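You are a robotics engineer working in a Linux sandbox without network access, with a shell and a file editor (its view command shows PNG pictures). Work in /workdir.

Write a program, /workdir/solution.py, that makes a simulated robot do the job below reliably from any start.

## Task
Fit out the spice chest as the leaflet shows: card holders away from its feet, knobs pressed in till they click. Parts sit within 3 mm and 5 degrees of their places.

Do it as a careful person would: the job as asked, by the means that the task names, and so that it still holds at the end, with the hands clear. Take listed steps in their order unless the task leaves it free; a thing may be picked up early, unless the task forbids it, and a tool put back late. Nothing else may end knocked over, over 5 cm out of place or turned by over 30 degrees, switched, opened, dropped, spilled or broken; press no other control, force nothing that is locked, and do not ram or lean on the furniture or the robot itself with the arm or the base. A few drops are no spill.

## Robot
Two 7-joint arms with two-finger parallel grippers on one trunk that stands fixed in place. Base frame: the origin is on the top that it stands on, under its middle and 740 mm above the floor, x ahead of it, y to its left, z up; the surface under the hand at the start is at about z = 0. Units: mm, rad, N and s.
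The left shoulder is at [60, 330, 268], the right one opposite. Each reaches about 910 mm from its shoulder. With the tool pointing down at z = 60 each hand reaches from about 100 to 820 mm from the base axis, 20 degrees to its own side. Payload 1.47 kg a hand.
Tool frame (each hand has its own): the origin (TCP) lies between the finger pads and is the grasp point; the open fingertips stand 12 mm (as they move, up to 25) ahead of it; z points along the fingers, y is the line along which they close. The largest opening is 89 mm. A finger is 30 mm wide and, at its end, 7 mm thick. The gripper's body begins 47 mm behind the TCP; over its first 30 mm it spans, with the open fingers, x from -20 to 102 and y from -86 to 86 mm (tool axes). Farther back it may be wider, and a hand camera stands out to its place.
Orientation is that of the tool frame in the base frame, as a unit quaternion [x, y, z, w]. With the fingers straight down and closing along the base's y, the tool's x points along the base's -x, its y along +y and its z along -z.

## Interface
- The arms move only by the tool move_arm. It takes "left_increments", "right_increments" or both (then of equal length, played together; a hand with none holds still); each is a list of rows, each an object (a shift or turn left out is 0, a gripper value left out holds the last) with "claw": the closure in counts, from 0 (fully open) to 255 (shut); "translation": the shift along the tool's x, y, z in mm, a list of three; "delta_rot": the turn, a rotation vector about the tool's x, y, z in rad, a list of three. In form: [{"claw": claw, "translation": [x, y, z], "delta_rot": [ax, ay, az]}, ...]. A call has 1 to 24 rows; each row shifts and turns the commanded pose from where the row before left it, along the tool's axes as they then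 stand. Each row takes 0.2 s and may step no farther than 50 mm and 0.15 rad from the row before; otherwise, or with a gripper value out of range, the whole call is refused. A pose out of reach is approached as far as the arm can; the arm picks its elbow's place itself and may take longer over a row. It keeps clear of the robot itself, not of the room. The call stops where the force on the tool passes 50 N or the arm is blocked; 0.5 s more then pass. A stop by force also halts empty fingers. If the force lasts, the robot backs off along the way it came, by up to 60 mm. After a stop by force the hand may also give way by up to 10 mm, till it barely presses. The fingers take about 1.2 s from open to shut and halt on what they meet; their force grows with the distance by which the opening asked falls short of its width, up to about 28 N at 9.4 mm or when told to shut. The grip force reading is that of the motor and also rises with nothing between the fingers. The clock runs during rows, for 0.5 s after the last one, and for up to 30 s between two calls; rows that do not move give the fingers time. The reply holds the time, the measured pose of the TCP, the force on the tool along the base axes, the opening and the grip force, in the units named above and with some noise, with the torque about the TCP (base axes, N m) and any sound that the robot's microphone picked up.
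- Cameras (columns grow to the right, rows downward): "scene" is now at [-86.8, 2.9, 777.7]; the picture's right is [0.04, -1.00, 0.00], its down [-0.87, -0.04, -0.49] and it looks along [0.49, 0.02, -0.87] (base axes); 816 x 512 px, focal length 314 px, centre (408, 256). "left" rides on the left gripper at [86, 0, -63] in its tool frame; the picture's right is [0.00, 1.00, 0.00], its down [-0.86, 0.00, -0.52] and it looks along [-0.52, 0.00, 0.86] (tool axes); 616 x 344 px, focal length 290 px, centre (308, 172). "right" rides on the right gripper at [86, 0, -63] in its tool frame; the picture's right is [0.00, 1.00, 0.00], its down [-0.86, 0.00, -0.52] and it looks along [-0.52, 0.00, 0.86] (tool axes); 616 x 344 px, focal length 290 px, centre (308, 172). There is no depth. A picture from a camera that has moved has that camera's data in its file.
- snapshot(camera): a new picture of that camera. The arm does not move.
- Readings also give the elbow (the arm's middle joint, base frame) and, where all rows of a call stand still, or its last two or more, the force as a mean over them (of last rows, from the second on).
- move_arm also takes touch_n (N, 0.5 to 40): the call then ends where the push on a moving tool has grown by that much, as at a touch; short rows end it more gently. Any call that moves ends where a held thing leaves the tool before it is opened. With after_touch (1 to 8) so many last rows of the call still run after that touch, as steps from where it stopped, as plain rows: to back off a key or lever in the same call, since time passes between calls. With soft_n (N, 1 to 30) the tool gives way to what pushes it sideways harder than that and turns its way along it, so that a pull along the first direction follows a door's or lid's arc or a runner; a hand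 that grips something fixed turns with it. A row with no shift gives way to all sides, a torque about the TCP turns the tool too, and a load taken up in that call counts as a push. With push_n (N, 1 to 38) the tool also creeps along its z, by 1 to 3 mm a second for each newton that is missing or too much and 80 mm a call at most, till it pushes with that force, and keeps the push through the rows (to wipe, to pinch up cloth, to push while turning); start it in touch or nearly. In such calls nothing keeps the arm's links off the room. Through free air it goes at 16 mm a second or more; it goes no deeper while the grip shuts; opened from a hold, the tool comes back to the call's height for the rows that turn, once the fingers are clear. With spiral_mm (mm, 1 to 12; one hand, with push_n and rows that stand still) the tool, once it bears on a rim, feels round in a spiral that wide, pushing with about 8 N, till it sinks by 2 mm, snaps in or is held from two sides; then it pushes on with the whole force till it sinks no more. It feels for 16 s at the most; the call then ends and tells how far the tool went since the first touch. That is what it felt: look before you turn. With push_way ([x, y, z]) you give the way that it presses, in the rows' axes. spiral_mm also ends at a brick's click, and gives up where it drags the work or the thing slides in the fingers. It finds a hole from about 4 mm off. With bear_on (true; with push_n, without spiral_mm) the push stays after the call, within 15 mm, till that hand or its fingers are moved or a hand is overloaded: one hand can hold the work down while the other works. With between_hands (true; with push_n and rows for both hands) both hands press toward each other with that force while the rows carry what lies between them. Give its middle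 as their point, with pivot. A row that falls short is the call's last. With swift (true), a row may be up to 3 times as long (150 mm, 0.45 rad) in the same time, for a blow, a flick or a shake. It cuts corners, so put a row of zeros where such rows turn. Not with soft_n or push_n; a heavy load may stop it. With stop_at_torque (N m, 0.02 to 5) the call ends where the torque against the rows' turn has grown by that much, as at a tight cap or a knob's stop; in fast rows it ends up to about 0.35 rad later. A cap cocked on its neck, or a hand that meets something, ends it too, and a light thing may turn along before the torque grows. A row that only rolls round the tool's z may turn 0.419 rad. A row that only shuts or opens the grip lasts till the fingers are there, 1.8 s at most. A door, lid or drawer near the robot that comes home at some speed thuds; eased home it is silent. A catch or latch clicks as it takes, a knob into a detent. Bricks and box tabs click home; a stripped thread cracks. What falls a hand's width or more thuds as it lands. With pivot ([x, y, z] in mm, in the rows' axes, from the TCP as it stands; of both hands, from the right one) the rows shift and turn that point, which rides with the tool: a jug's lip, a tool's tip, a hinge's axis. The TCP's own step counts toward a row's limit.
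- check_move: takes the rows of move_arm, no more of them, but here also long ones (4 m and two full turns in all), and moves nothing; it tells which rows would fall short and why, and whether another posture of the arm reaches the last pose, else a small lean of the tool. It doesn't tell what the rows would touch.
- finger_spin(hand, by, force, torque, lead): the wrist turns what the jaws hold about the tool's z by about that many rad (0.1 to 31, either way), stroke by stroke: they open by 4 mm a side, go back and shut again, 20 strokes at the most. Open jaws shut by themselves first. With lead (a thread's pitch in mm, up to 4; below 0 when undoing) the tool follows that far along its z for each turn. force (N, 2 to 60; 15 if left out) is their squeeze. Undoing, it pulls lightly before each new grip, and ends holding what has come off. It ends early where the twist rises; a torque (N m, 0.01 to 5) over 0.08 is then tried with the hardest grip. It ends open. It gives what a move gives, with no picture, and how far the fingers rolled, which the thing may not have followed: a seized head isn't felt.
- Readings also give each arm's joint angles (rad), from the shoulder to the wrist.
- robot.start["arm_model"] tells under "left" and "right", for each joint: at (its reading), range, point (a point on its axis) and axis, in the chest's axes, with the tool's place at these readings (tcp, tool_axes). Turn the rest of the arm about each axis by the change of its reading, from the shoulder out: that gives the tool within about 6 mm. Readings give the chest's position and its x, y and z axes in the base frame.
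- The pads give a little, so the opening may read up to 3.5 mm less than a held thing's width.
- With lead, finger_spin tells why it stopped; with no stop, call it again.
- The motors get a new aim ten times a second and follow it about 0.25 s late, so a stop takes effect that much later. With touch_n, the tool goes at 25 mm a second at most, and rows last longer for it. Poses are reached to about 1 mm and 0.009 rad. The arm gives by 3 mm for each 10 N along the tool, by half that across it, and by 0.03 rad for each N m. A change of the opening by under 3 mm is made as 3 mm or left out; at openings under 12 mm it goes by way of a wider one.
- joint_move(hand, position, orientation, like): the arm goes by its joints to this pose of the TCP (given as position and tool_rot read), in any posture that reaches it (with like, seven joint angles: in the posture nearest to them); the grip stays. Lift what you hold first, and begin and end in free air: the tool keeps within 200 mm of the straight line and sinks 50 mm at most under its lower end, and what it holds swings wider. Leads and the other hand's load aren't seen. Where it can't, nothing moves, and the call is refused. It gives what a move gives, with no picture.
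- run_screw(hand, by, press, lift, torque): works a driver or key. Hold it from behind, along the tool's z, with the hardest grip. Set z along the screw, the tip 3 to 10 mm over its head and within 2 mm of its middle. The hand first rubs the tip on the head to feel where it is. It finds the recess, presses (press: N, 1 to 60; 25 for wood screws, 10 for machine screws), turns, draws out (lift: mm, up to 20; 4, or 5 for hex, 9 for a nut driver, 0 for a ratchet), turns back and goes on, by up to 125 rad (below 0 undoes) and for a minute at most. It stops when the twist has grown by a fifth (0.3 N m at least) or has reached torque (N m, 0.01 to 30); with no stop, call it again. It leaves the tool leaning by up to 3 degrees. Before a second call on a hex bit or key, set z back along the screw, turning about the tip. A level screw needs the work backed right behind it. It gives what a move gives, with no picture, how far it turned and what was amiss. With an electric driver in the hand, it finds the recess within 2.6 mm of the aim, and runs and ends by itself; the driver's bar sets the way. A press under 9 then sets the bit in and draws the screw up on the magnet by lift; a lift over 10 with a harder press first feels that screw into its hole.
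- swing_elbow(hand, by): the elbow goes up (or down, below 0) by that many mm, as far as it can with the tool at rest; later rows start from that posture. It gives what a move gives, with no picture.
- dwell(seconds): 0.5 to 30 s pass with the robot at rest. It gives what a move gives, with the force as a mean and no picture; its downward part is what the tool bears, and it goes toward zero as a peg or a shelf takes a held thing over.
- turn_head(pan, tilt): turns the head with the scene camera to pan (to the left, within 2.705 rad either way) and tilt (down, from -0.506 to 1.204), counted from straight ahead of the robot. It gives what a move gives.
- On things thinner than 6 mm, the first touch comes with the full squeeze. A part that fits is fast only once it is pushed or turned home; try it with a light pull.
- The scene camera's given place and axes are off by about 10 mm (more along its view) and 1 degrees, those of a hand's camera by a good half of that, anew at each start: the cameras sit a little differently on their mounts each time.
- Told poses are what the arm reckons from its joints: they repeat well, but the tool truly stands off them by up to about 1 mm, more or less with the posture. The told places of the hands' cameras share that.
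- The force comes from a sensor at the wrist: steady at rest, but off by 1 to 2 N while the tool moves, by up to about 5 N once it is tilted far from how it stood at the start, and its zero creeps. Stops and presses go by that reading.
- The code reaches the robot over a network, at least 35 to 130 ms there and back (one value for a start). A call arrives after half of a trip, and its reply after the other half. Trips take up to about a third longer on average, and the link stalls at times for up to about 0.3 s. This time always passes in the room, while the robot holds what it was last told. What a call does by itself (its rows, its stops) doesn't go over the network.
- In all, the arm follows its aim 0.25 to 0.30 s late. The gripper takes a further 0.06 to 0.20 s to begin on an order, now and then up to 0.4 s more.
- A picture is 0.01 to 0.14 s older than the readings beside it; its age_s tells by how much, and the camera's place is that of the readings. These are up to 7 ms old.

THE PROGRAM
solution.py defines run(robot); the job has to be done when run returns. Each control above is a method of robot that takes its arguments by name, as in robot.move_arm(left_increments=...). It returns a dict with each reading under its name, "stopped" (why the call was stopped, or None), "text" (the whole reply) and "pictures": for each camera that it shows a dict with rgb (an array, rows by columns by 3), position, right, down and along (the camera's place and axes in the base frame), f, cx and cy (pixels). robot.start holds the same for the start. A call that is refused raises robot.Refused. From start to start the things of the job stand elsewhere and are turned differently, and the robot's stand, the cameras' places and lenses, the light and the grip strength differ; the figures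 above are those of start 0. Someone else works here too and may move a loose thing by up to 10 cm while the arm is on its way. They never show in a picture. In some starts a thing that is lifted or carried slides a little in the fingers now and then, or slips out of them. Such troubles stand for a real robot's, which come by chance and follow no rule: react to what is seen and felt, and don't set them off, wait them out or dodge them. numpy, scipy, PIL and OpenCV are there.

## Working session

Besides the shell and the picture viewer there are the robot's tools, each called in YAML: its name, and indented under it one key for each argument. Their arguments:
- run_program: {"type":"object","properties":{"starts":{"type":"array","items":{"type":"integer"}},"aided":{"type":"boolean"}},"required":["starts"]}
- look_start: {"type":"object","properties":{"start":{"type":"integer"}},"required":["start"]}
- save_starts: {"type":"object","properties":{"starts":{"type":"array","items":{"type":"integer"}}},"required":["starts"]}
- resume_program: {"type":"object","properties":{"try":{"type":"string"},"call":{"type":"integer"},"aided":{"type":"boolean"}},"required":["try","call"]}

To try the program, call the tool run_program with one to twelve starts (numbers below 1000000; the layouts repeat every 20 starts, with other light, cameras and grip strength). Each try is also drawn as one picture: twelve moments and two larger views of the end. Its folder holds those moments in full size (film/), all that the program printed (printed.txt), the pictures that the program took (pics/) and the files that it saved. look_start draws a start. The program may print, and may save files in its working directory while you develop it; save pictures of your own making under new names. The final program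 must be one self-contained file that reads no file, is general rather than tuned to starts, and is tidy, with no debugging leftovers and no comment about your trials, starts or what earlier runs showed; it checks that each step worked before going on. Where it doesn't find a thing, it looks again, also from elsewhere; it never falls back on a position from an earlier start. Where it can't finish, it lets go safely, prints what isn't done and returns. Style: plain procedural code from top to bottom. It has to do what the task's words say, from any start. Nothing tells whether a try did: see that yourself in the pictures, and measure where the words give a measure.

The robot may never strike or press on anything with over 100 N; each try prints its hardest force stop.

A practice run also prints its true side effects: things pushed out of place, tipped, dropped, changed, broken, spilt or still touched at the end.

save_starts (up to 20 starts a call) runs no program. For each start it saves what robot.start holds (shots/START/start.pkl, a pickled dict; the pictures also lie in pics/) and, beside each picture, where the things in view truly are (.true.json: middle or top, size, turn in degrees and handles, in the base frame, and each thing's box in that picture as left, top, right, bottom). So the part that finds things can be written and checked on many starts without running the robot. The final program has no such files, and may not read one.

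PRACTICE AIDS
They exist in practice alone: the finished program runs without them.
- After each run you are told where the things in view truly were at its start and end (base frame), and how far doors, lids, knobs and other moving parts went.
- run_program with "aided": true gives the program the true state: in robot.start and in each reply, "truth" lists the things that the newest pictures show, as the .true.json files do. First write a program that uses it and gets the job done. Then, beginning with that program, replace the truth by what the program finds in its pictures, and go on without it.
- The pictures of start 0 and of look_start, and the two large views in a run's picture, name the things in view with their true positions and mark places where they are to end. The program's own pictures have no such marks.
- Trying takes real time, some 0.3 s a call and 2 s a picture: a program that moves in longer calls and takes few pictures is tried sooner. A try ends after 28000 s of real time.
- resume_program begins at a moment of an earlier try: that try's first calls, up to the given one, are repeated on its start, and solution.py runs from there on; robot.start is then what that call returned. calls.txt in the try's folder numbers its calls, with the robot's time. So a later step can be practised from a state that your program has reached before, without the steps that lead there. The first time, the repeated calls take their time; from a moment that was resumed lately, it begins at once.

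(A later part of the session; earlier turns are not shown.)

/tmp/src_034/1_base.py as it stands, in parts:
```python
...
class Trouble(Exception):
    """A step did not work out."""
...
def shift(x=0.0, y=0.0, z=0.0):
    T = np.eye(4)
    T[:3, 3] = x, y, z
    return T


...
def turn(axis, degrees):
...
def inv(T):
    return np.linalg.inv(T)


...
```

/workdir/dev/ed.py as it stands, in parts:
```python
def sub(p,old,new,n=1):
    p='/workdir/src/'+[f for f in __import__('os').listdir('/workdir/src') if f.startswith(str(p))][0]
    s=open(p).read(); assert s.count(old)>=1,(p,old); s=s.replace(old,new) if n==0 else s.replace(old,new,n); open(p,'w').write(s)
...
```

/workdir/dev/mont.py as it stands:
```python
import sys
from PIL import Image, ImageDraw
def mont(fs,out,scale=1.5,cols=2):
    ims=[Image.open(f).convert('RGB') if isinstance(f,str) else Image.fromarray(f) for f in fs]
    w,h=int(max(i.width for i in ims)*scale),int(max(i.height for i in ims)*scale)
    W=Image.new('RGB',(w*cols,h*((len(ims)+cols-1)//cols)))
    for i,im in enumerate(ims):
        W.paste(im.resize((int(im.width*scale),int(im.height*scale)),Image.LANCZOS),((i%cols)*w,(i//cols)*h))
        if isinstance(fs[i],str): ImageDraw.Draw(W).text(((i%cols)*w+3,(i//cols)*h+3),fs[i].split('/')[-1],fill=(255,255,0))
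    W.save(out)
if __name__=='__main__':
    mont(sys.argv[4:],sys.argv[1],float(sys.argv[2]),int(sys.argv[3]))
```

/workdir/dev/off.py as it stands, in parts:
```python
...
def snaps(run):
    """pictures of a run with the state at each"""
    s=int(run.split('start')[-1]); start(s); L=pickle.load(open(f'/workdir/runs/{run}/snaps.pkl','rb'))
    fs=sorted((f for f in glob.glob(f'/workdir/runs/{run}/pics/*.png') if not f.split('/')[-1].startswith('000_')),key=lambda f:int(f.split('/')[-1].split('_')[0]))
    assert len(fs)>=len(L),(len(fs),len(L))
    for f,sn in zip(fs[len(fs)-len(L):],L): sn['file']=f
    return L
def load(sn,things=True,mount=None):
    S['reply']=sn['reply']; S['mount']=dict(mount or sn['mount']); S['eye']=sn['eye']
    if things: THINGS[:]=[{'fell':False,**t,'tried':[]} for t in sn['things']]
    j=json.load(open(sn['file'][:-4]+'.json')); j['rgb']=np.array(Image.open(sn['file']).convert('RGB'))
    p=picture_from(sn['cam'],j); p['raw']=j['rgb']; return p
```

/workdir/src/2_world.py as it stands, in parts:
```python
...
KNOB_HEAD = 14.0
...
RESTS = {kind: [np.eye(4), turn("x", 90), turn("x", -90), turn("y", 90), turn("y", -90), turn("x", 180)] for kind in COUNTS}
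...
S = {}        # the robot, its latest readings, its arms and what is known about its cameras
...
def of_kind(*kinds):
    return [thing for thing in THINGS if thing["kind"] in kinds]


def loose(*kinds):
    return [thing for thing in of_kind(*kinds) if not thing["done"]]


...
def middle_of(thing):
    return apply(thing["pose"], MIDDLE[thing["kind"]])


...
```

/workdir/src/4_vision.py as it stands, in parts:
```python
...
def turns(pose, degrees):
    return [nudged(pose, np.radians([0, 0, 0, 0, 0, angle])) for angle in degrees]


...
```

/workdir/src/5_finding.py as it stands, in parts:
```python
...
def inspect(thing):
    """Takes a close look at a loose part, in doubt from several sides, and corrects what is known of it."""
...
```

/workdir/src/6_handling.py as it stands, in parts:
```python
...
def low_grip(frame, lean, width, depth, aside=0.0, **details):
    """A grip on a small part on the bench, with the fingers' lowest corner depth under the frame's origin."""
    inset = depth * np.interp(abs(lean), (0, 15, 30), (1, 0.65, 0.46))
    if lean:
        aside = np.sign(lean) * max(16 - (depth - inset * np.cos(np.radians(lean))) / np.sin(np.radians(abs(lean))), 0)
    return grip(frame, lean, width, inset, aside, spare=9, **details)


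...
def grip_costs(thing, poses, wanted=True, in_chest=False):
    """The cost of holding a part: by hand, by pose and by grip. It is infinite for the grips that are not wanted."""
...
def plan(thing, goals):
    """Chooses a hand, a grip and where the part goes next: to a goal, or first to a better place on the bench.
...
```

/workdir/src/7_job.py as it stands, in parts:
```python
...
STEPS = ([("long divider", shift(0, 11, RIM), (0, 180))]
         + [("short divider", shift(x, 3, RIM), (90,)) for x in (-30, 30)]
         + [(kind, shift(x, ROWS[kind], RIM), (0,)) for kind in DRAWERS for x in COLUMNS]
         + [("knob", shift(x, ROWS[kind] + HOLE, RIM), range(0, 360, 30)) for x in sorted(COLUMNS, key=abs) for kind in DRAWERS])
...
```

```bash
cd /workdir; cat src/6_handling.py
```

```text
# ---------------------------------------------------------------- choosing a grip

CARRY = 115.0   # how high the foot of a carried part goes
TOPPLE = 15.0   # how far the fingers hold an upturned knob off the bench when they lay it on its side


def grip(frame, tilt, width, inset, aside=0.0, flaw=0.0, final=False, spare=16):
    """A way to hold a part. The fingers close along the frame's y and come down its z, leaning by tilt.

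    The frame's origin lies inset behind the fingertips and aside from their middle. A positive tilt lowers the
    camera's side of the hand. Only a final grip can bring the part into the chest.
    """
    pose = frame @ turn("y", tilt) @ DOWN @ shift(-aside, 0, inset - tip_reach(width))
    return {"pose": pose, "width": width, "open": min(round(width) + spare, OPEN), "flaw": flaw, "final": final}


def low_grip(frame, lean, width, depth, aside=0.0, **details):
    """A grip on a small part on the bench, with the fingers' lowest corner depth under the frame's origin."""
    inset = depth * np.interp(abs(lean), (0, 15, 30), (1, 0.65, 0.46))
    if lean:
        aside = np.sign(lean) * max(16 - (depth - inset * np.cos(np.radians(lean))) / np.sin(np.radians(abs(lean))), 0)
    return grip(frame, lean, width, inset, aside, spare=9, **details)


def divider_grips(length):
    """Grips on a divider's faces, from its top and from its ends, and across it. Only those from its top can put it in."""
    middle = shift(z=-HEIGHT / 2)
    for side, spin, tilt in itertools.product((0, 90, -90), (0, 180), range(-45, 46, 15)):
        for x in (0, -22, 22) if side else (0, -25, 25, 15 - length / 2, length / 2 - 15):
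            frame = middle @ turn("y", side) @ shift(x, 0, (length if side else HEIGHT) / 2 - 12) @ turn("z", spin)
            yield grip(frame, tilt, 6.0, 12, flaw=abs(x) / 10 + abs(tilt) / 20 + 3 * (abs(tilt) > 30), final=not side)
    for side, spin, share in itertools.product((90, -90), (0, 180), (-0.37, -0.2, 0, 0.2, 0.37)):
        for inset, tilt in ((1.8, 0), (9, 0), (9, 25), (9, -25)):
            frame = middle @ shift(share * length) @ turn("x", side) @ turn("z", spin)
            yield grip(frame, tilt, HEIGHT, inset, flaw=4 - 8 * abs(share) + abs(tilt) / 20 + 2 * (inset < 5), spare=10)


def drawer_grips(depth):
    """Grips on each face of a drawer, in its middle and at its ends. Only those across its front can put it in."""
    for side, spin, tilt, end in itertools.product(RESTS[DRAWERS[0]], (0, 90, 180, 270), range(-45, 46, 15), (-1, 0, 1)):
        frame = shift(z=-HEIGHT / 2) @ inv(side) @ turn("z", spin)
        length, width, height = np.round(np.abs([53.0, depth, HEIGHT] @ frame[:3, :3]))
        frame = frame @ shift(end * (length / 2 - 11), 0, height / 2 - 9 - 2 * abs(end))
        front = side[2, 2] > 0.5 and not end
        if width == depth and frame[2, 3] < -24:
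            frame, width = shift(y=-1.1) @ frame, depth - 2.7
        flaw = 1.5 + (45 - abs(tilt)) / 30 if end else abs(tilt) / 20 + 0.5 * (not front)
        if end * tilt >= 0 and end + tilt != -46:
            yield grip(frame, tilt, width, 9, flaw=flaw + (width == HEIGHT), final=front and width == 53 and abs(tilt) < 20)


def knob_grips():
    """A lying knob is taken with the hand leaning over its head, and put in with the hand leaning the other way.

    Where there is no room for that, it is taken any way round and laid down elsewhere.
    """
    head, lying = shift(z=KNOB_HEAD + 2), resting("knob", RESTS["knob"][0])
    skin = apply(lying, knob_model()[0].reshape(-1, 3))
    leans = [(lean, 0) for lean in (0, 15, -15, 30, -30, 38, -38, 45, -45, 53, -53)] + [(0, 9), (0, -9)]
    for spin, (lean, aside) in itertools.product(range(0, 360, 15), leans):
        if spin % 180 == 0:
            yield low_grip(head @ turn("y", -76) @ turn("z", spin), lean, 19.0, 8.8, aside,
                           flaw=abs(lean) / 60 + abs(aside) / 9, final=spin > 0 and lean < -35)
            yield low_grip(shift(z=KNOB_HEAD) @ turn("y", 180) @ turn("z", spin), lean, 19.0, 6.0, aside,
                           flaw=2 + abs(lean) / 60 + abs(aside) / 9)
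        elif lean % 15 == 0:
            across = skin @ turn("z", spin)[:3, 1]
            middle = (skin[across.argmin()] + skin[across.argmax()]) / 2
            yield low_grip(inv(lying) @ shift(*middle[:2], 7) @ turn("z", spin), lean, np.ptp(across), 5.8, aside,
                           flaw=2.5 + abs(lean) / 30 + abs(aside) / 9)
    for tilt in (0, 20, -20):
        yield grip(head, tilt, 19.0, 9 - abs(tilt) / 8, flaw=abs(tilt) / 20, final=tilt >= 0, spare=9)


@functools.cache
def grips_of(kind):
    if kind in DIVIDERS:
        return list(divider_grips(2 * SHAPES[kind][0][1]))
    return list(knob_grips() if kind == "knob" else drawer_grips(DEPTHS[kind]))


def hold_costs(hand, tools, widths, solids, rise):
    """What it costs to have the hand, so far open, at each pose and on the way there; infinite where it cannot be."""
    costs = np.where(tools[:, 2, 2] < -0.45, 0.0, np.inf)
    for width, height in itertools.product(set(widths), (3.0, rise / 2, rise)):
        some = np.flatnonzero((widths == width) & np.isfinite(costs))
        if len(some):
            gap = clearance(carried(backed(tools[some], height), hand_balls(width)), solids)
            costs[some] += np.where(gap < 0.8, np.inf, 4 * (gap < 2.5) + 2 * (height > 3) * np.maximum(1 - gap / 25, 0) ** 2)
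    some = np.flatnonzero(np.isfinite(costs))
    if len(some):
        q, above = reach(hand, backed(tools[some], rise), solids)
        costs[some] += (above + posture_costs(hand, *inverse(S["arms"][hand], tools[some], q), solids)) / 2
    return costs


def shortfall(kind, goal, held):
    """How far above its goal in the chest a part must be let go, so that the fingers stay off the rest."""
    if kind == "long divider":
        return 0.0
    width = {"short divider": 6.0, "knob": 19.0}.get(kind, 53.0)
    corners = [(x, y, tip_reach(width)) for x in (-15, 15) for y in (-width / 2, width / 2)]
    return max(RIM + 1.2 - apply(goal @ inv(held), corners)[:, 2].min(), 2.5)


def rise_from(kind, pose):
    return max(CARRY - lowest(kind, pose), 50)


def grip_costs(thing, poses, wanted=True, in_chest=False):
    """The cost of holding a part: by hand, by pose and by grip. It is infinite for the grips that are not wanted."""
    kind = thing["kind"]
    costs = np.full((len(HANDS), len(poses), len(grips_of(kind))), np.inf)
    columns = np.flatnonzero(np.broadcast_to(wanted, costs.shape[2]))
    pairs = [(pose, grips_of(kind)[column]) for pose in poses for column in columns]
    tools = np.array([raised(pose @ one["pose"], in_chest and shortfall(kind, pose, inv(one["pose"]))) for pose, one in pairs])
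    widths = np.array([one["open"] for _, one in pairs])
    for hand, rows in zip(HANDS, costs):
        rows[:, columns] = hold_costs(hand, tools, widths, obstacles(hand, thing), rise_from(kind, poses[0])).reshape(len(poses), -1)
    return costs


def free_spots(thing):
    """Places on the bare bench with room round them, the handiest first."""
    picture = S["bench"]
    spots = np.array(list(itertools.product(range(200, 701, 50), range(-450, 451, 50), [10.0])))
    round_about = spots[:, None] + np.array(list(itertools.product((-50, 0, 50), (-50, 0, 50), [-10])))
    at = pixels(picture, apply(inv(picture["pose"]), round_about))
    bare = (sample(colour_of(picture, "grey"), at) * within(picture, at)).mean(1)
    room = clearance(np.c_[spots, np.zeros(len(spots))][:, None], obstacles("left", thing)[1:], 150)
    chosen = []
    for k in np.argsort(np.linalg.norm(spots[:, :2] - [400, 0], axis=1) - 2 * room):
        if bare[k] > 0.8 and room[k] > 75 and not near(chosen, spots[k], 90):
            chosen.append(spots[k] * [1, 1, 0])
    return chosen


def lying_at(spot, kind, rests):
    return [shift(*spot) @ turn("z", yaw) @ resting(kind, tipped) for tipped in rests for yaw in range(0, 360, 30)]


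def plan(thing, goals):
    """Chooses a hand, a grip and where the part goes next: to a goal, or first to a better place on the bench.

    A divider that cannot go straight to a goal gets no such place: it has to change hands.
    """
    kind, grips = thing["kind"], grips_of(thing["kind"])
    flaws, final = (np.array([one[key] for one in grips]) for key in ("flaw", "final"))
    starts = turns(thing["pose"], range(0, 360, 15) if kind == "knob" and abs(thing["pose"][2, 2]) > 0.9 else [0])
    takes, ends = grip_costs(thing, starts) + flaws, grip_costs(thing, goals, final, True)
    for hand, tried in thing["tried"]:
        takes[HANDS.index(hand)] += [[3 * (apart(start @ one["pose"], tried)[1] < 10) for one in grips] for start in starts]

    def choice(puts, poses):
        total = takes.min(1) + puts.min(1)
        h, g = np.unravel_index(total.argmin(), total.shape)
        return total[h, g], starts[takes[h, :, g].argmin()], HANDS[h], grips[g], poses[puts[h, :, g].argmin()], puts is ends

    best = choice(ends, goals)
    if kind in DIVIDERS and best[0] > 16:
        best = min(best, choice(np.full(ends.shape, 12.0), [None]), key=lambda option: option[0])
    handy = final | (takes.min((0, 1)) < takes.min() + 2.4)
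    for rests, wanted, bearable in ((RESTS[kind][:1], handy, 6), (RESTS[kind], True, 25)):
        if best[0] > bearable and kind not in DIVIDERS and np.isfinite(takes.min()):
            for k, spot in enumerate(free_spots(thing)[:8 if len(rests) == 1 else 4]):
                poses, onward = lying_at(spot, kind, rests), ends.min(1)
                lays = holds = grip_costs(thing, poses, wanted)
                if kind == "knob" and thing["pose"][2, 2] < -0.9:
                    lays = np.minimum(holds, 4 + grip_costs(thing, raised(poses, TOPPLE), wanted))
                for _ in range(3):
                    puts = lays + 3 + (holds + flaws + onward[:, None]).min((0, 2))[:, None]
                    onward = np.minimum(onward, puts.min(1))
                best = min(best, choice(puts, poses), key=lambda option: option[0])
                if np.isfinite(best[0]) and (k or len(rests) > 1):
                    break
    if not np.isfinite(best[0]):
        raise Trouble(f"no way to handle the {kind} where it lies")
    S["plan cost"] = best[0] #D
    thing["pose"] = best[1]
    return best[2:]


# ---------------------------------------------------------------- taking and placing parts

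def grip_made(kind, grip, width):
    """The grip that the shut fingers have, if any. A knob that is taken askew swings into line with them."""
    ways = [grip] + grips_of(kind) * (kind == "knob")
    ways = [one for one in ways if -4 < width - one["width"] < 2 and apart(one["pose"], grip["pose"])[1] < 65]
    return min(ways, key=lambda one: abs(width - one["width"]) * (one is not grip) + apart(one["pose"], grip["pose"])[1] / 20, default=None)


def take(thing, hand, grip):
    """Picks a part up, after a last look at it from just above."""
    kind, planned = thing["kind"], thing["pose"]
    rise = rise_from(kind, planned)
    thing["tried"].append((hand, planned @ grip["pose"]))
    go(hand, backed(planned @ grip["pose"], rise))
    set_fingers(hand, grip["open"])
    glide(hand, backed(planned @ grip["pose"], 50))
    picture = look(hand)
    solids = hiders(picture, thing)
    shown = scores(picture, kind, planned, solids)[1][0]
    score, _, pose = match_near(picture, kind, [planned], 10, solids)
    pose = refine(picture, kind, pose, solids, [3, 3, 0.5, 1e-5, 1e-5, 0.05])[0]
    log("   before grip", kind, score, shown, pose[:3, 3] - planned[:3, 3], apart(pose, planned)[1]) #D
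    if shown < 0.4:
        pose = planned
    elif score < SURE - 0.06 or apart(pose, planned)[0] > 12 or apart(pose, planned)[1] > 12:
        raise Trouble(f"the {kind} is no longer where it was")
    goal = pose @ grip["pose"]
    stopped = glide(hand, backed(goal, 35)) or glide(hand, backed(goal, 4), pace=5, touch_n=5)
    if not stopped and kind == "knob" and abs(pose[2, 2]) < 0.5:
        touched = glide(hand, raised(goal, -5), pace=1.01, touch_n=2.5)
        log("   table at", tool(hand)[2, 3] - goal[2, 3], force(hand)) #D
        goal = raised(goal, tool(hand)[2, 3] - goal[2, 3] + 1.6 if touched else -3)
    if not stopped:
        glide(hand, goal)
        set_fingers(hand, 0)
        log("   gripped", opening(hand), force(hand)) #D
    got = grip_made(kind, grip, opening(hand))
    if stopped or not got:
        set_fingers(hand, grip["open"])
        raise Trouble(f"the fingers did not get hold of the {kind}")
    thing.update(hand=hand, held=inv(got["pose"]), grip=got, home=goal @ inv(got["pose"]))
    glide(hand, backed(goal, rise))


def measure_held(pictures, thing):
    """Finds how a part sits between the fingers, where it may have slid or swung. The first picture leads."""
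    kind, hand = thing["kind"], tool(thing["hand"])
    solids = [hiders(picture, thing) for picture in pictures]
    pads = hand @ shift(*apply(thing["held"], MIDDLE[kind]) if kind == "knob" else (0, 0, tip_reach(opening(thing["hand"])) - 9))
    best = (0.0, 0.0, thing["held"])
    for span, swings, roll in ((0, [0], 0.004), (6, range(-6, 7, 2), 0.004), (20, range(-30, 31, 3), 0.004), (6, [0], 0.06)):
        if best[1] < (0.78 if roll < 0.01 else 0.55):
            guesses = [pads @ turn("y", angle) @ inv(pads) @ hand @ thing["held"] for angle in swings]
            start = inv(pads) @ search(pictures[0], kind, guesses, span, solids[0], hand[:3, [0, 2]].T)[1]
            x, share = fit([(picture, kind, screens, lambda x, into=inv(picture["pose"]) @ pads: into @ twist(x) @ start)
                            for picture, screens in zip(pictures, solids)], np.array([2, 0.25, 1.5, roll, 0.04, roll]),
                           (4, 2.5, 1.5, 1.5) if roll < 0.01 else (12, 8, 4, 2.5, 1.5))
            pose = pads @ twist(x) @ start
            best = max(best, (scores(pictures[0], kind, pose, solids[0])[0][0], share, inv(hand) @ pose),
                       key=lambda match: match[0] + match[1])
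    change = inv(inv(hand) @ pads) @ best[2] @ inv(inv(thing["grip"]["pose"])) @ inv(hand) @ pads #D
    log("   held", kind, best[0], best[1], change[:3, 3], np.degrees(rotation_vector(change))) #D
    thing["held"] = best[2]
    thing["pose"] = hand @ thing["held"]


def chest_in(picture):
    """The chest's pose as this picture shows it, which is what counts for the arm that took it."""
    chest = of_kind("chest")[0]
    solids = hiders(picture, chest)
    best = (0.0, chest["pose"])
    for span in (0, 5):
        if best[0] < 0.75:
            guess = search(picture, "chest", [chest["pose"]], span, solids)[1]
            best = max(best, refine(picture, "chest", guess, solids, np.array([2, 2, 1, 0.003, 0.003, 0.004]))[::-1],
                       key=lambda match: match[0])
    log("   chest", best[0], (inv(chest["pose"]) @ best[1])[:3, 3], np.degrees(rotation_vector(inv(chest["pose"]) @ best[1]))) #D
    return best[1]


def sight(thing, place):
    """Measures the held part against the chest. Gives the pose of the part's place as seen from here.

    A divider shows only its edge to the hand that holds it, so the other hand looks at its face.
    """
    hand = thing["hand"]
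    pictures = [look(hand)]
    chest = chest_in(pictures[0])
    if thing["kind"] in DIVIDERS:
        side = view_of(middle_of(thing) - 25 * UP, 290, [OTHER[hand]], without=thing, across=thing["pose"][:3, 0], slope=35)
        side["pose"] = chest @ inv(chest_in(side)) @ side["pose"]
        pictures.insert(0, side)
        park(OTHER[hand])
    measure_held(pictures, thing)
    return chest @ place


def feel_in(hand, seat, spacing):
    """Lowers the tool to its seat. Where the part catches, lifts it a little and tries beside. Tells if it got there."""
    for k in range(10):
        aim = shift(*spacing * k ** 0.5 * np.array([np.cos(2.4 * k), np.sin(2.4 * k)])) @ seat
        height = S["aim"][hand][2, 3] - seat[2, 3]
        if k:
            glide(hand, raised(S["aim"][hand], 3.5), raised(aim, height + 3.5), raised(aim, height + 1.5))
        caught = glide(hand, raised(aim, max(height - 7, -1)), pace=1.01, touch_n=2.5)
        if not caught and height > 6:
            caught = glide(hand, raised(aim, -1), pace=3, touch_n=6)
        log("   peck", k, "at", tool(hand)[2, 3] - seat[2, 3], force(hand), bool(caught)) #D
        if tool(hand)[2, 3] < seat[2, 3] + 1.2:
            return True
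    return False


def let_go(thing, pose, rise):
    hand = thing["hand"]
    thing.update(hand=None, pose=pose)
    set_fingers(hand, opening(hand) + 10)
    glide(hand, raised(S["aim"][hand], rise))


def hand_over(thing, goals):
    """Passes a held divider in the air to the other hand, with a grip that can put it in. Gives the goal that suits it."""
    giver, taker, grips = thing["hand"], OTHER[thing["hand"]], grips_of(thing["kind"])
    ends = grip_costs(thing, goals, [one["final"] for one in grips], True)[HANDS.index(taker)]
    giving = inv(thing["held"])
    fingers = [solid(shift(*ball[:3]), (0,) * 6, ball[3]) for ball in carried(giving[None], hand_balls(opening(giver)))[0]]
    room = clearance(carried(np.array([one["pose"] for one in grips]), hand_balls(grips[0]["open"])), fingers, 40)
    costs = ends.min(0) + [one["flaw"] for one in grips] + np.where(room > 12, (40 - room) / 4, np.inf)
    chance, options = np.random.default_rng(0), []
    meetings = np.array([twist(np.r_[chance.normal((450, 0, 300), (70, 90, 20)), spin])
                         for spin in Rotation.from_quat(chance.normal(size=(3000, 4))).as_rotvec()])
    for k in np.argsort(costs)[:8]:
        tools = {giver: meetings @ giving, taker: meetings @ grips[k]["pose"]}
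        facing = np.argsort(tools["left"][:, 1, 2] - tools["right"][:, 1, 2] + 2 * sum(T[:, 2, 2] for T in tools.values()))[:60]
        total = costs[k] + sum(hold_costs(hand, T[facing], np.full(60, OPEN), obstacles(hand, thing), 60) for hand, T in tools.items())
        options.append((total.min(), k, meetings[facing[total.argmin()]]))
    cost, k, meeting = min(options, key=lambda option: option[0])
    log("   hand over", cost, costs[k], room[k], grips[k]["flaw"], meeting[:3, 3], (meeting @ giving)[:3, 2], (meeting @ grips[k]["pose"])[:3, 2]) #D
    if not np.isfinite(cost):
        raise Trouble(f"the {thing['kind']} cannot change hands")
    go(giver, meeting @ giving)
    ready = meeting @ grips[k]["pose"] @ shift(z=-70)
    travel(taker, reach(taker, ready[None], obstacles(taker, thing))[0][0], ready)
    set_fingers(taker, grips[k]["open"])
    measure_held([look(giver), look(taker)], thing)
    goal = thing["pose"] @ grips[k]["pose"]
    stopped = glide(taker, goal @ shift(z=-40), goal, pace=5, touch_n=4)
    if not stopped:
        set_fingers(taker, 0)
        log("   gripped", opening(taker), force(taker), apart(goal, tool(taker))) #D
    got = not stopped and grip_made(thing["kind"], grips[k], opening(taker))
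    free, width = (giver, thing["grip"]["open"]) if got else (taker, grips[k]["open"])
    if got:
        thing.update(hand=taker, held=inv(tool(taker)) @ thing["pose"], grip=got)
    set_fingers(free, width)
    glide(free, S["aim"][free] @ shift(z=-70))
    set_fingers(free, OPEN)
    if not got:
        raise Trouble(f"the other hand did not get hold of the {thing['kind']}")
    return goals[ends[:, k].argmin()]


def put_down(thing, pose):
    """Sets a held part on the bench, or a divider in its rack."""
    hand, rise = thing["hand"], rise_from(thing["kind"], pose)
    go(hand, raised(pose @ inv(thing["held"]), rise))
    if thing["kind"] in DRAWERS:
        measure_held([look(hand)], thing)
    goal = pose @ inv(thing["held"])
    glide(hand, raised(goal, 40 if thing["kind"] not in DIVIDERS else 24))
    if thing["kind"] in DIVIDERS:
        feel_in(hand, raised(goal, 7), 0.6)
    if not glide(hand, raised(S["aim"][hand], min(goal[2, 3] + 12 - S["aim"][hand][2, 3], 0)), pace=5, touch_n=5):
        glide(hand, raised(S["aim"][hand], -17), pace=1.01, touch_n=2)
    log("   put down at", tool(hand)[2, 3] - goal[2, 3]) #D
    let_go(thing, pose, rise)


def set_aside(thing):
    """Puts a held part where it can be taken again. If the arm gets to no such place, sets it on what lies below."""
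    hand, kind = thing["hand"], thing["kind"]
    if kind in DIVIDERS:
        others = [other["pose"][:3, 3] for other in loose(*DIVIDERS) if other is not thing]
        poses = [slot for slot in S["slots"] if not near(others, slot[:3, 3], 30)]
    else:
        as_held = shift(*-thing["pose"][:3, 3]) @ thing["pose"]
        poses = [pose for spot in free_spots(thing)[:3] for pose in lying_at(spot, kind, RESTS[kind] + [as_held])]
    poses = np.array(poses + [thing["home"]])
    costs = hold_costs(hand, raised(poses @ inv(thing["held"]), 6), np.full(len(poses), opening(hand) + 10), obstacles(hand, thing), CARRY)
    for k in np.argsort(costs + 6 * (np.abs(poses[:, 2, 2] - RESTS[kind][0][2, 2]) > 0.01))[:3]:
        with contextlib.suppress(Trouble):
            if thing["hand"] and np.isfinite(costs[k]):
                put_down(thing, poses[k])
    if thing["hand"]:
        glide(hand, raised(tool(hand), -lowest(kind, thing["pose"])), pace=3, touch_n=3)
        let_go(thing, thing["pose"], CARRY)


def put_in(thing, goal):
    """Carries a held part over its place in the chest, feels it in and lets go."""
    hand, kind, chest = thing["hand"], thing["kind"], of_kind("chest")[0]["pose"]
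    place, length = inv(chest) @ goal, RIM - lowest(kind, goal)
    go(hand, raised(goal @ inv(thing["held"]), length + 35))
    for spacing in (0.33, 0.45, 0.6, 0.4, 0.8)[:5 if kind in DIVIDERS else 3]:
        glide(hand, raised(goal @ inv(thing["held"]), length + 22))
        goal = sight(thing, place)
        seat = raised(goal @ inv(thing["held"]), shortfall(kind, goal, thing["held"]))
        room = clearance(carried(raised(seat, 3)[None], hand_balls(opening(hand))), obstacles(hand, thing))[0]
        log("   room", room, "short", shortfall(kind, goal, thing["held"])) #D
        if room < -2 or shortfall(kind, goal, thing["held"]) > (4.5 if kind == "knob" else 38):
            raise Trouble(f"the {kind} has slid too far in the fingers")
        leeway = shift(*1.1 * (kind in DRAWERS) * goal[:3, 1])
        glide(hand, leeway @ raised(goal @ inv(thing["held"]), length + 4))
        if feel_in(hand, leeway @ seat, spacing * (2.5 if kind == "knob" else 1)):
            if kind in DRAWERS:
                glide(hand, inv(leeway) @ S["aim"][hand])
            log("   seated", force(hand), opening(hand), "short", shortfall(kind, goal, thing["held"])) #D
            return let_go(thing, chest @ place, 55)
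    raise Trouble(f"the {kind} does not go in")


def shows_in_place(picture, thing, pose):
    """Whether the picture shows the part at this pose in the chest: a knob's outline, or the colours of any other's top."""
    kind, solids = thing["kind"], hiders(picture, thing)
    if kind == "knob":
        lying = likeliest(recognise(picture, [kind], apply(pose, 8 * UP), 8, solids))[0]
        return match_near(picture, kind, [raised(pose, 1)], 4, solids)[0] > max(SURE - 0.02, lying - 0.01)
    top = box_model(kind)[1]
    top = top[(top[:, 2] >= 0) & unhidden(picture["pose"][:3, 3], apply(pose, top[:, :3]), picture["robot"])]
    at = pixels(picture, apply(inv(picture["pose"]) @ pose, top[:, :3]))
    top, at = top[within(picture, at)], np.round(at[within(picture, at)]).astype(int)
    return picture["colours"][at[:, 1], at[:, 0], top[:, 3].astype(int)].sum() > 0.5 * len(top)


def press_home(thing):
    """Presses a part in the chest with the shut fingertips: a knob till it clicks, any other till it is flush."""
    kind, options = thing["kind"], []
    crown = shift(*thing["pose"][:3, 3] + UP * (KNOB[-1, 0] if kind == "knob" else 0))
    tools = np.array([crown @ turn("z", yaw) @ turn("x", lean) @ DOWN @ shift(0, -5 * np.sign(lean), -tip_reach(0))
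                      for yaw in range(0, 360, 30) for lean in (0, 15, -15)])
    for hand in HANDS:
        q, costs = reach(hand, raised(tools, 55), obstacles(hand))
        costs += (hold_costs(hand, tools, np.zeros(len(tools)), obstacles(hand, thing), 55)
                  + 0.5 * np.abs(q - joints(hand)).max(1) + 150 * (1 + tools[:, 2, 2]))
        options += zip(costs, [hand] * len(tools), tools)
    clicks = S["clicks"]
    for _, hand, top in sorted(options, key=lambda option: option[0])[:4]:
        go(hand, raised(top, 55))
        set_fingers(hand, 0)
        if kind == "knob" and not shows_in_place(look(hand), thing, thing["pose"]):
            lose(thing, "does not stand in its hole")
        zero = force(hand)
        glide(hand, raised(top, 12 if kind == "knob" else 36))
        touched = glide(hand, raised(top, -4), pace=1.5 if kind == "knob" else 3, touch_n=3)
        log("   touch", tool(hand)[2, 3] - top[2, 3], bool(touched)) #D
        for _ in range(24 * bool(touched)):
            push, proud = force(hand) - zero, tool(hand)[2, 3] - top[2, 3]
            if S["clicks"] > clicks or push[2] > (34 if kind == "knob" else 20 if proud > 1.2 else 6):
                break
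            glide(hand, shift(*0.35 * push[:2], -2.5) @ S["aim"][hand])
            log("   press", (tool(hand) - top)[:3, 3], force(hand) - zero) #D
        proud = tool(hand)[2, 3] - top[2, 3]
        glide(hand, raised(S["aim"][hand], top[2, 3] + 55 - S["aim"][hand][2, 3]))
        set_fingers(hand, OPEN)
        if not touched:
            lose(thing, "is not in its place")
        if S["clicks"] > clicks or (kind != "knob" and proud < 2.2):
            return
    print(f"The {kind} was pressed firmly, but may not be home.")
```

```bash
cd /workdir; cat src/7_job.py; cat dev/x2.py; cat dev/debug.py; cat dev/off.py; cat dev/ed.py; cat /tmp/a.py
```

```text
# ---------------------------------------------------------------- the job

# The leaflet's steps: each part with its place in the chest, and the turns about the upright that make no difference.
STEPS = ([("long divider", shift(0, 11, RIM), (0, 180))]
         + [("short divider", shift(x, 3, RIM), (90,)) for x in (-30, 30)]
         + [(kind, shift(x, ROWS[kind], RIM), (0,)) for kind in DRAWERS for x in COLUMNS]
         + [("knob", shift(x, ROWS[kind] + HOLE, RIM), range(0, 360, 30)) for x in sorted(COLUMNS, key=abs) for kind in DRAWERS])


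def wake(robot):
    THINGS.clear()
    S.clear()
    S.update(robot=robot, reply=robot.start, clicks=0, blanks=[], doubts=[], slots=[])
    S["mount"] = {camera: np.zeros(6) for camera in HANDS + ("scene",)}
    trunk = frame_of(robot.start["chest position"], robot.start["chest axes"])
    S["arms"] = {hand: arm_chain(robot.start["arm_model"][hand], trunk) for hand in HANDS}
    S["aim"] = {hand: tool(hand) for hand in HANDS}
    S["eye"] = {hand: inv(tool(hand)) @ camera_pose(robot.start["pictures"][hand]) for hand in HANDS}


def clear_hands():
    """Sets aside whatever is held, and lifts the open hands away from the work."""
    for hand in HANDS:
        for _ in range(3):
            thing = load_of(hand)
            foot = lowest(thing["kind"], thing["pose"]) if thing else tool(hand)[2, 3] - 40
            with contextlib.suppress(Trouble):
                if foot < CARRY - 2:
                    glide(hand, backed(tool(hand), CARRY - foot))
                if thing:
                    set_aside(thing)
        if opening(hand) < OPEN - 3 and not load_of(hand):
            set_fingers(hand, OPEN)


def recover(thing, goal):
    """Finds out where a part is after something went amiss with it. Gives it if it is in its place after all."""
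    S.update({"last seen": middle_of(thing), "blanks": []})
    hopeful = near([thing["pose"][:3, 3]], goal[:3, 3], 40) and (thing["tried"] or not thing["fell"])
    if hopeful and shows_in_place(view_of(goal[:3, 3], 230, without=thing), thing, goal):
        forget(thing)
        return new_thing(thing["kind"], goal)
    if thing["fell"]:
        trace(thing)
    return None


def move_on(thing, goals):
    """Brings a loose part into the chest, or first to a better place on the bench. Tells if it is in."""
    thing["sure"] = False
    hand, how, pose, in_chest = plan(thing, goals)
    log("PLAN", thing["kind"], hand, in_chest, S["plan cost"], thing["pose"][:3, 3], thing["pose"][2, :3], "->", *(() if pose is None else (pose[:3, 3], pose[2, :3])), "lean", round(np.degrees(np.arccos(-(thing["pose"] @ how["pose"])[2, 2].clip(-1, 1)))), "width", how["width"]) #D
    take(thing, hand, how)
    if pose is None:
        pose, in_chest = hand_over(thing, goals), True
    if in_chest:
        put_in(thing, pose)
    else:
        put_down(thing, pose)
        thing.update(tried=[], fails=0, score=1.0)
        clear_hands()
    return in_chest


def fit_part(kind, place, spins):
    """Gets one part into its place, and begins again where something goes amiss."""
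    goals, amiss = [of_kind("chest")[0]["pose"] @ place @ turn("z", spin) for spin in spins], None
    for _ in range(20):
        thing, amiss = amiss, None
        try:
            thing = thing and recover(thing, goals[0])
            if not thing:
                glance(kind)
                thing = find(kind)
                if not thing:
                    break
                if not move_on(thing, goals):
                    continue
            press_home(thing)
            thing["done"] = True
            log("DONE", kind) #D
            return
        except Trouble as trouble:
            print(f"Trying again: {trouble}.")
            log("TROUBLE", trouble) #D
            clear_hands()
            if thing:
                thing["fails"] += 1
                amiss = thing
    raise Trouble(f"no {kind} could be brought into its place")


def run(robot):
    wake(robot)
    steps = list(STEPS)
    try:
        survey()
        read_rack()
        while steps:
            fit_part(*steps[0])
            steps.pop(0)
        print("The chest is fitted out.")
    except Trouble as trouble:
        print(f"Stopped, because {trouble}. Not fitted: {', '.join(step[0] for step in steps)}.")
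        log("STOPPED", trouble) #D
    with contextlib.suppress(Trouble):
        clear_hands()
        for hand in HANDS:
            park(hand)
import pickle
_look=look; SNAPS=[]
def look(camera):
    p=_look(camera)
    SNAPS.append({'cam':camera,'reply':{k:v for k,v in S['reply'].items() if k not in('pictures','text','truth','arm_model')},'things':[dict(t) for t in THINGS],'mount':dict(S['mount']),'eye':S['eye'],'arms':S['arms'],'slots':S['slots']})
    pickle.dump(SNAPS,open('snaps.pkl','wb'))
    return p
def again(robot,run,k=-1):
    sn=pickle.load(open(f'/workdir/runs/{run}/snaps.pkl','rb'))[k]; s=int(run.split('start')[-1])
    st=pickle.load(open(f'/workdir/shots/{s%20}/start.pkl','rb'))
    S.update(robot=robot,clicks=0,blanks=[],doubts=[],slots=sn.get('slots',[]),mount=sn['mount'],eye=sn['eye'],arms=sn.get('arms') or {h:arm_chain(st['arm_model'][h],shift(z=268)) for h in HANDS})
    THINGS[:]=[{'score':1.,'fails':0,'fell':False,**t,'tried':[]} for t in sn['things']]; order('dwell',seconds=0.5); S['aim']={h:tool(h) for h in HANDS}
_order=order
def order(control,**a):
    r=_order(control,**a)
    if r.get('heard'): log('   HEARD',r['heard'])
    return r


np.set_printoptions(precision=2, suppress=True, linewidth=170)
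import sys
LOGFILE = open("log.txt", "a") if "/runs/" in __import__("os").getcwd() or __name__ != "__main__" else sys.stdout
def log(*a):
    print("%6.1f" % S.get("reply", {}).get("clock", 0), *[("%.2f" % x if isinstance(x, (float, np.floating)) else x) for x in a], flush=True, file=LOGFILE)
def overlay(p, items=None, s=2, crop=None):
    im = cv2.resize(p.get('raw', p['rgb']).clip(0, 255).astype(np.uint8), None, fx=s, fy=s, interpolation=cv2.INTER_CUBIC)
    allp = []
    for it in (items if items is not None else THINGS):
        kind, pose = (it['kind'], it['pose']) if isinstance(it, dict) else it
        T = inv(p['pose']) @ pose; e = outward(kind, inv(T)[:3, 3])[0]
        e = e[unhidden(p['pose'][:3, 3], apply(pose, e[:, :3]), hiders(p, it) if isinstance(it, dict) else p['robot'])]
        at = (pixels(p, apply(T, e[:, :3])) + .5) * s - .5; allp.append(at)
        for q in at:
            if abs(q).max() < 1e4: cv2.circle(im, tuple((q * 16).astype(int).tolist()), 12, (0, 255, 0), -1, cv2.LINE_AA, 4)
    if crop:
        m = np.vstack(allp); c = ((m.min(0) + m.max(0)) / 2).astype(int); x, y = np.maximum(c - crop // 2, 0); im = im[y:y + crop, x:x + crop]
    return im
# offline helpers: exec the sources, load saved pictures
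import sys,glob,json,pickle,time,os
from PIL import Image
for f in sorted(glob.glob('/workdir/src/[0-9]_*.py')): exec(compile(open(f).read(),f,'exec'))
exec(open('/workdir/dev/debug.py').read())
sys.path.insert(0,'/workdir/dev')
from mont import mont
def start(s):
    st=pickle.load(open(f'/workdir/shots/{s%20}/start.pkl','rb'))
    S.update(blanks=[],doubts=[],slots=[],eye={h:MOUNT for h in HANDS},reply=dict(st),arms={h:arm_chain(st['arm_model'][h],shift(0,0,268)) for h in HANDS},mount={c:np.zeros(6) for c in ('left','right','scene')})
    THINGS.clear(); return st
MOUNT=np.eye(4); MOUNT[:3,:3]=np.array([[0,1,0],[-0.8545,0,-0.5194],[-0.5194,0,0.8545]]).T; MOUNT[:3,3]=86,0,-63
def pic(f,width=88.7,parked=False):
    j=json.load(open(f[:-4]+'.json')); j['rgb']=np.array(Image.open(f).convert('RGB')); cam=f[:-4].split('_')[-1].rstrip('0123456789')
    if cam in HANDS:
        T=np.eye(4); T[:3,:3]=np.transpose([j['right'],j['down'],j['along']]); T[:3,3]=j['position']; T=T@inv(MOUNT)
        S['reply'][cam+'_position']=T[:3,3]; S['reply'][cam+'_tool_rot']=Rotation.from_matrix(T[:3,:3]).as_quat(); S['reply'][cam+'_grip_width']=width
    if parked:
        for h in HANDS: S['reply'][h+'_joint angles']=PARKED
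    p=picture_from(cam,j); p['raw']=j['rgb']; return p
def truth(s):
    out={}
    for c in ('scene','left','right'):
        for t in json.load(open(f'/workdir/shots/{s%20}/pics/000_{c}.true.json'))['things']: out[tuple(t['centre'])]=t
    return list(out.values())
def mount0():
    S['mount']['left']=np.array([-1.81,-5.89,1.13,.0063,.0002,.0092]); S['mount']['right']=np.array([-1.89,2.04,3.4,.0071,.0101,.0073])
def snaps(run):
    """pictures of a run with the state at each"""
    s=int(run.split('start')[-1]); start(s); L=pickle.load(open(f'/workdir/runs/{run}/snaps.pkl','rb'))
    fs=sorted((f for f in glob.glob(f'/workdir/runs/{run}/pics/*.png') if not f.split('/')[-1].startswith('000_')),key=lambda f:int(f.split('/')[-1].split('_')[0]))
    assert len(fs)>=len(L),(len(fs),len(L))
    for f,sn in zip(fs[len(fs)-len(L):],L): sn['file']=f
    return L
def load(sn,things=True,mount=None):
    S['reply']=sn['reply']; S['mount']=dict(mount or sn['mount']); S['eye']=sn['eye']
    if things: THINGS[:]=[{'fell':False,**t,'tried':[]} for t in sn['things']]
    j=json.load(open(sn['file'][:-4]+'.json')); j['rgb']=np.array(Image.open(sn['file']).convert('RGB'))
    p=picture_from(sn['cam'],j); p['raw']=j['rgb']; return p
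def sub(p,old,new,n=1):
    p='/workdir/src/'+[f for f in __import__('os').listdir('/workdir/src') if f.startswith(str(p))][0]
    s=open(p).read(); assert s.count(old)>=1,(p,old); s=s.replace(old,new) if n==0 else s.replace(old,new,n); open(p,'w').write(s)
def between(p,a,b,new):
    p='/workdir/src/'+[f for f in __import__('os').listdir('/workdir/src') if f.startswith(str(p))][0]
    s=open(p).read(); i=s.index(a); j=s.index(b,i+1) if b else len(s); open(p,'w').write(s[:i]+new+s[j:])
exec(open('/workdir/dev/off.py').read())
L=snaps('043_start208')
def replay(idx,place):
    global view_of
    ps=[load(L[i]) for i in idx]; load(L[idx[0]])
    it=iter(ps)
    def view_of(*a,**k):
        try: return next(it)
        except StopIteration: raise Trouble('x')
    t=min(loose('knob'),key=lambda t:np.linalg.norm(middle_of(t)-place)); inspect(t); return t
for idx in ([91,92,93],[103,104,105],[131,132,133]):
    t=replay(idx,[137,-26,10])
S['bench']=load(L[[i for i in range(131) if L[i]['cam']=='scene'][-1]],things=False)
t['tried']=[]
goals=[of_kind('chest')[0]['pose']@STEPS[-1][1]@turn('z',a) for a in STEPS[-1][2]]
h,g,p,inn=plan(t,goals); print(h,inn,S['plan cost'],(t['pose']@g['pose'])[:3,2],(t['pose']@g['pose'])[:3,3],p[:3,3],p[2,:3],(p@g['pose'])[:3,2],g['width'])
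for a in (140,143,146,149,152):
    RESTS['knob'][2]=turn('y',a); print(a); replay([91,92,93],[137,-26,10])
```

```bash
cd /workdir; cat > /tmp/b.py <<'E'
exec(open('/workdir/dev/off.py').read())
L=snaps('043_start208')
def replay(idx,place):
    global view_of
    ps=[load(L[i]) for i in idx]; load(L[idx[0]])
    it=iter(ps)
    def view_of(*a,**k):
        try: return next(it)
        except StopIteration: raise Trouble('x')
    t=min(loose('knob'),key=lambda t:np.linalg.norm(middle_of(t)-place)); inspect(t); return t
t=replay([131,132,133],[137,-26,10])
S['bench']=load(L[[i for i in range(131) if L[i]['cam']=='scene'][-1]],things=False)
t['tried']=[]
goals=[of_kind('chest')[0]['pose']@STEPS[-1][1]@turn('z',a) for a in STEPS[-1][2]]
p0=t['pose'].copy()
for off,yaw in (((0,0),0),((0,0),90),((200,-100),0),((200,-100),90),((200,-100),180),((200,-100),270)):
    t['pose']=shift(*off)@turns(p0,[yaw])[0]
    c=grip_costs(t,[t['pose']]); print(off,yaw,'takes',np.isfinite(c).sum(),c.min())
    try:
        t0=time.time();h,g,p,inn=plan(t,goals); print('  ',h,inn,round(S['plan cost'],1),(t['pose']@g['pose'])[:3,2],(t['pose']@g['pose'])[:3,3],p[:3,3],p[2,:3],(p@g['pose'])[:3,2],(p@g['pose'])[:3,3],g['width'],round(time.time()-t0,1))
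    except Trouble as e: print('  ',e)
E
python3 /tmp/b.py; grep -n "knob" runs/043_start208/log.txt | grep -i "PLAN\|TROUBLE\|inspect\|doubt" | head -50
```

```text
1748.5 inspect knob -> knob 0.78 [140.26 -24.31  20.49] [-0.56  0.   -0.83] -21
1748.5 inspect knob -> knob 0.75 [140.26 -24.31  20.49] [-0.56  0.   -0.83] -21
1748.5 inspect knob -> knob 0.76 [140.26 -24.31  20.49] [-0.56  0.   -0.83] -21
(0, 0) 0 takes 14 0.12525576644869466
   no way to handle the knob where it lies
(0, 0) 90 takes 24 0.12525576644869466
   no way to handle the knob where it lies
(200, -100) 0 takes 0 inf
   no way to handle the knob where it lies
(200, -100) 90 takes 0 inf
   no way to handle the knob where it lies
(200, -100) 180 takes 0 inf
   no way to handle the knob where it lies
(200, -100) 270 takes 0 inf
   no way to handle the knob where it lies
164: 701.8 inspect knob -> knob 0.87 [ 264.26 -196.48    6.85] [-0.97  0.    0.24] 124
165: 701.8 PLAN knob right True 1.50 [ 264.26 -196.48    6.85] [-0.97  0.    0.24] -> [395.96 240.19  80.  ] [-0.  0.  1.] lean 38 width 19.00
171: 726.7 TROUBLE the knob slipped out of the fingers
174: 751.4 inspect knob -> knob 0.91 [231.79 -79.54   6.85] [-0.97 -0.    0.24] 45
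175: 751.4 PLAN knob left True 0.89 [231.79 -79.54   6.85] [-0.97 -0.    0.24] -> [395.96 240.19  80.  ] [ 0. -0.  1.] lean 38 width 19.00
181: 771.6 TROUBLE the knob slipped out of the fingers
184: 798.0 inspect knob -> knob 0.79 [ 327.65 -216.17    6.85] [-0.97  0.    0.24] -24
185: 803.7 inspect knob -> knob 0.84 [ 327.65 -216.17    6.85] [-0.97  0.    0.24] -24
186: 803.7 PLAN knob left False 4.22 [ 327.65 -216.17    6.85] [-0.97  0.    0.24] -> [293.21  61.76   6.85] [-0.97  0.    0.24] lean 0 width 19.00
191: 844.0 inspect knob -> knob 0.92 [292.35  62.8    6.85] [-0.97  0.    0.24] -59
192: 844.0 PLAN knob right True 0.89 [292.35  62.8    6.85] [-0.97  0.    0.24] -> [395.96 240.19  80.  ] [-0.  0.  1.] lean 38 width 19.00
210: 906.6 inspect knob -> knob 0.84 [ 417.61 -155.02    6.85] [-0.97  0.    0.24] -77
211: 906.6 PLAN knob right False 4.15 [ 417.61 -155.02    6.85] [-0.97  0.    0.24] -> [306.79  38.24   6.85] [-0.97  0.    0.24] lean 0 width 19.00
216: 956.5 inspect knob -> knob 0.90 [306.53  36.33   6.85] [-0.97  0.    0.24] 121
217: 956.5 PLAN knob right True 0.89 [306.53  36.33   6.85] [-0.97  0.    0.24] -> [438.44 197.81  80.  ] [-0.  0.  1.] lean 38 width 19.00
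235:1021.9 inspect knob -> knob 0.91 [ 386.55 -205.23    6.85] [-0.97  0.    0.24] 92
236:1021.9 PLAN knob right True 0.96 [ 386.55 -205.23    6.85] [-0.97  0.    0.24] -> [438.33 282.67  80.  ] [-0.  0.  1.] lean 38 width 19.00
256:1102.7 inspect knob -> knob 0.82 [ 372.42 -165.99    6.85] [-0.97  0.    0.24] 141
257:1113.9 inspect knob -> knob 0.86 [ 372.3  -165.94    6.85] [-0.97  0.    0.24] 142
258:1113.9 PLAN knob right True 0.89 [ 372.3  -165.94    6.85] [-0.97  0.    0.24] -> [480.81 240.29  80.  ] [-0.  0.  1.] lean 38 width 19.00
274:1179.2 inspect knob -> knob 0.65 [139.99 -26.17  22.  ] [-0.  0. -1.] 131
275:1190.0 inspect knob -> knob 0.67 [136.73 -22.79  22.  ] [ 0.  0. -1.] -86
276:1201.3 inspect knob -> knob 0.63 [136.73 -22.79  22.  ] [ 0.  0. -1.] -86
277:1205.0 inspect knob -> knob 0.92 [260.44 -58.67   6.85] [-0.97  0.    0.24] 36
278:1205.0 PLAN knob left False 4.65 [260.44 -58.67   6.85] [-0.97  0.    0.24] -> [306.79  38.24   6.85] [-0.97  0.    0.24] lean 30 width 19.00
283:1257.8 inspect knob -> knob 0.85 [307.03  38.27   6.85] [-0.97  0.    0.24] 119
284:1257.8 PLAN knob right True 0.89 [307.03  38.27   6.85] [-0.97  0.    0.24] -> [353.58 197.71  80.  ] [-0.  0.  1.] lean 38 width 19.00
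305:1363.8 inspect knob -> knob 0.69 [130.88 -19.99   6.85] [-0.97  0.    0.24] -38
306:1375.4 inspect knob -> knob 0.67 [136.78 -22.95  22.  ] [-0. -0. -1.] 97
307:1385.8 inspect knob -> knob 0.62 [140.11 -25.94  22.  ] [ 0. -0. -1.] 12
314:1600.5 inspect knob -> knob 0.66 [140.8  -26.47  22.  ] [-0.  0. -1.] -20
315:1611.2 inspect knob -> knob 0.67 [136.99 -22.96  22.  ] [ 0. -0. -1.] -87
316:1622.4 inspect knob -> knob 0.63 [136.99 -22.96  22.  ] [ 0. -0. -1.] -87
317:1635.9 doubtful knob 0.63
318:1635.9 PLAN knob right False 18.41 [136.99 -22.96  22.  ] [ 0. -0. -1.] -> [211.76  43.21   6.85] [-0.97  0.    0.24] lean 45 width 19.00
321:1670.3 TROUBLE the fingers did not get hold of the knob
322:1683.2 inspect knob -> knob 0.62 [137.44 -24.53  22.  ] [ 0. -0. -1.] 126
323:1695.6 inspect knob -> knob 0.63 [137.44 -24.53  22.  ] [ 0. -0. -1.] 126
324:1706.0 inspect knob -> knob 0.63 [137.44 -24.53  22.  ] [ 0. -0. -1.] 126
330:1748.5 inspect knob -> knob 0.71 [126.15 -23.89   6.85] [-0.97 -0.    0.24] -5
331:1759.7 inspect knob -> knob 0.65 [145.82 -25.51   6.85] [-0.97 -0.    0.24] 160
332:1771.0 inspect knob -> knob 0.64 [126.15 -23.89   6.85] [-0.97 -0.    0.24] -5
337:1980.3 inspect knob -> knob 0.49 [214.85 667.67   6.85] [-0.97  0.    0.24] -143
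339:2030.9 doubtful knob 0.64
340:2030.9 PLAN knob left True 0.89 [126.15 -23.89   6.85] [-0.97 -0.    0.24] -> [396.06 155.34  80.  ] [-0.  0.  1.] lean 38 width 19.00
344:2055.0 TROUBLE the fingers did not get hold of the knob
345:2067.8 inspect knob -> knob 0.70 [138.47 -16.31   6.85] [-0.97 -0.    0.24] -120
346:2078.7 inspect knob -> knob 0.67 [145.16 -25.75   6.85] [-0.97  0.    0.24] 179
347:2089.0 inspect knob -> knob 0.64 [127.01 -28.52   6.85] [-0.97  0.    0.24] 9
353:2129.3 inspect knob -> knob 0.77 [139.67 -19.42   6.85] [-0.97  0.    0.24] -123
```

```bash
cd /workdir; cp -r src /tmp/src_043b; python3 - <<'E'
exec(open('dev/ed.py').read())
sub(6,'''            yield low_grip(shift(z=KNOB_HEAD) @ turn("y", 180) @ turn("z", spin), lean, 19.0, 6.0, aside,
                           flaw=2 + abs(lean) / 60 + abs(aside) / 9)
''','''            for upturned in RESTS["knob"][1:]:
                yield low_grip(shift(z=KNOB_HEAD) @ inv(upturned) @ turn("z", spin), lean, 19.0, 6.0, aside,
                               flaw=2 + abs(lean) / 60 + abs(aside) / 9)
''')
sub(6,'thing["pose"][2, 2] < -0.9:','thing["pose"][2, 2] < -0.5:')
E
sed -i 's/((200,-100),0),((200,-100),90),((200,-100),180),((200,-100),270)/((0,0),180),((0,0),270),((150,-250),0),((150,-250),90),((350,-350),180),((350,-350),270)/' /tmp/b.py; python3 /tmp/b.py
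```

```text
1748.5 inspect knob -> knob 0.78 [140.26 -24.31  20.49] [-0.56  0.   -0.83] -21
1748.5 inspect knob -> knob 0.75 [140.26 -24.31  20.49] [-0.56  0.   -0.83] -21
1748.5 inspect knob -> knob 0.76 [140.26 -24.31  20.49] [-0.56  0.   -0.83] -21
(0, 0) 0 takes 36 0.12525576644869466
   right False 12.9 [-0.24  0.09 -0.97] [131.37 -20.97  31.16] [193.22  53.91  20.49] [-0.56  0.   -0.83] [ 0.22 -0.13 -0.97] [201.44  49.17  31.16] 19.0 9.4
(0, 0) 90 takes 55 0.12525576644869466
   left False 12.3 [ 0.09  0.24 -0.97] [138.09 -30.08  31.16] [306.79  38.24   6.85] [-0.97  0.    0.24] [-0.41  0.71 -0.57] [310.76  31.37  16.3 ] 19.0 1.0
(0, 0) 180 takes 36 0.12525576644869466
   right False 7.4 [-0.75  0.28 -0.6 ] [158.26 -31.07  30.7 ] [313.58  50.     6.85] [-0.97  0.    0.24] [-0.29 -0.   -0.96] [316.61  50.    28.41] 19.0 1.2
(0, 0) 270 takes 53 0.12525576644869466
   right False 7.7 [-0.28 -0.75 -0.6 ] [147.02  -6.31  30.7 ] [313.58  50.     6.85] [-0.97  0.    0.24] [-0.29 -0.   -0.96] [316.61  50.    28.41] 19.0 1.2
(150, -250) 0 takes 25 0.12525576644869466
   left False 11.8 [ 0.24 -0.09 -0.97] [ 284.49 -272.14   31.16] [306.79  38.24   6.85] [-0.97  0.    0.24] [-0.41  0.71 -0.57] [310.76  31.37  16.3 ] 19.0 1.2
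(150, -250) 90 takes 36 0.12525576644869466
   left False 13.1 [ 0. -0. -1.] [ 287.51 -281.63   27.88] [193.22  53.91  20.49] [-0.56  0.   -0.83] [ 0.  0. -1.] [200.    50.    27.88] 19.0 9.6
(350, -350) 180 takes 0 inf
   no way to handle the knob where it lies
(350, -350) 270 takes 0 inf
   no way to handle the knob where it lies
```

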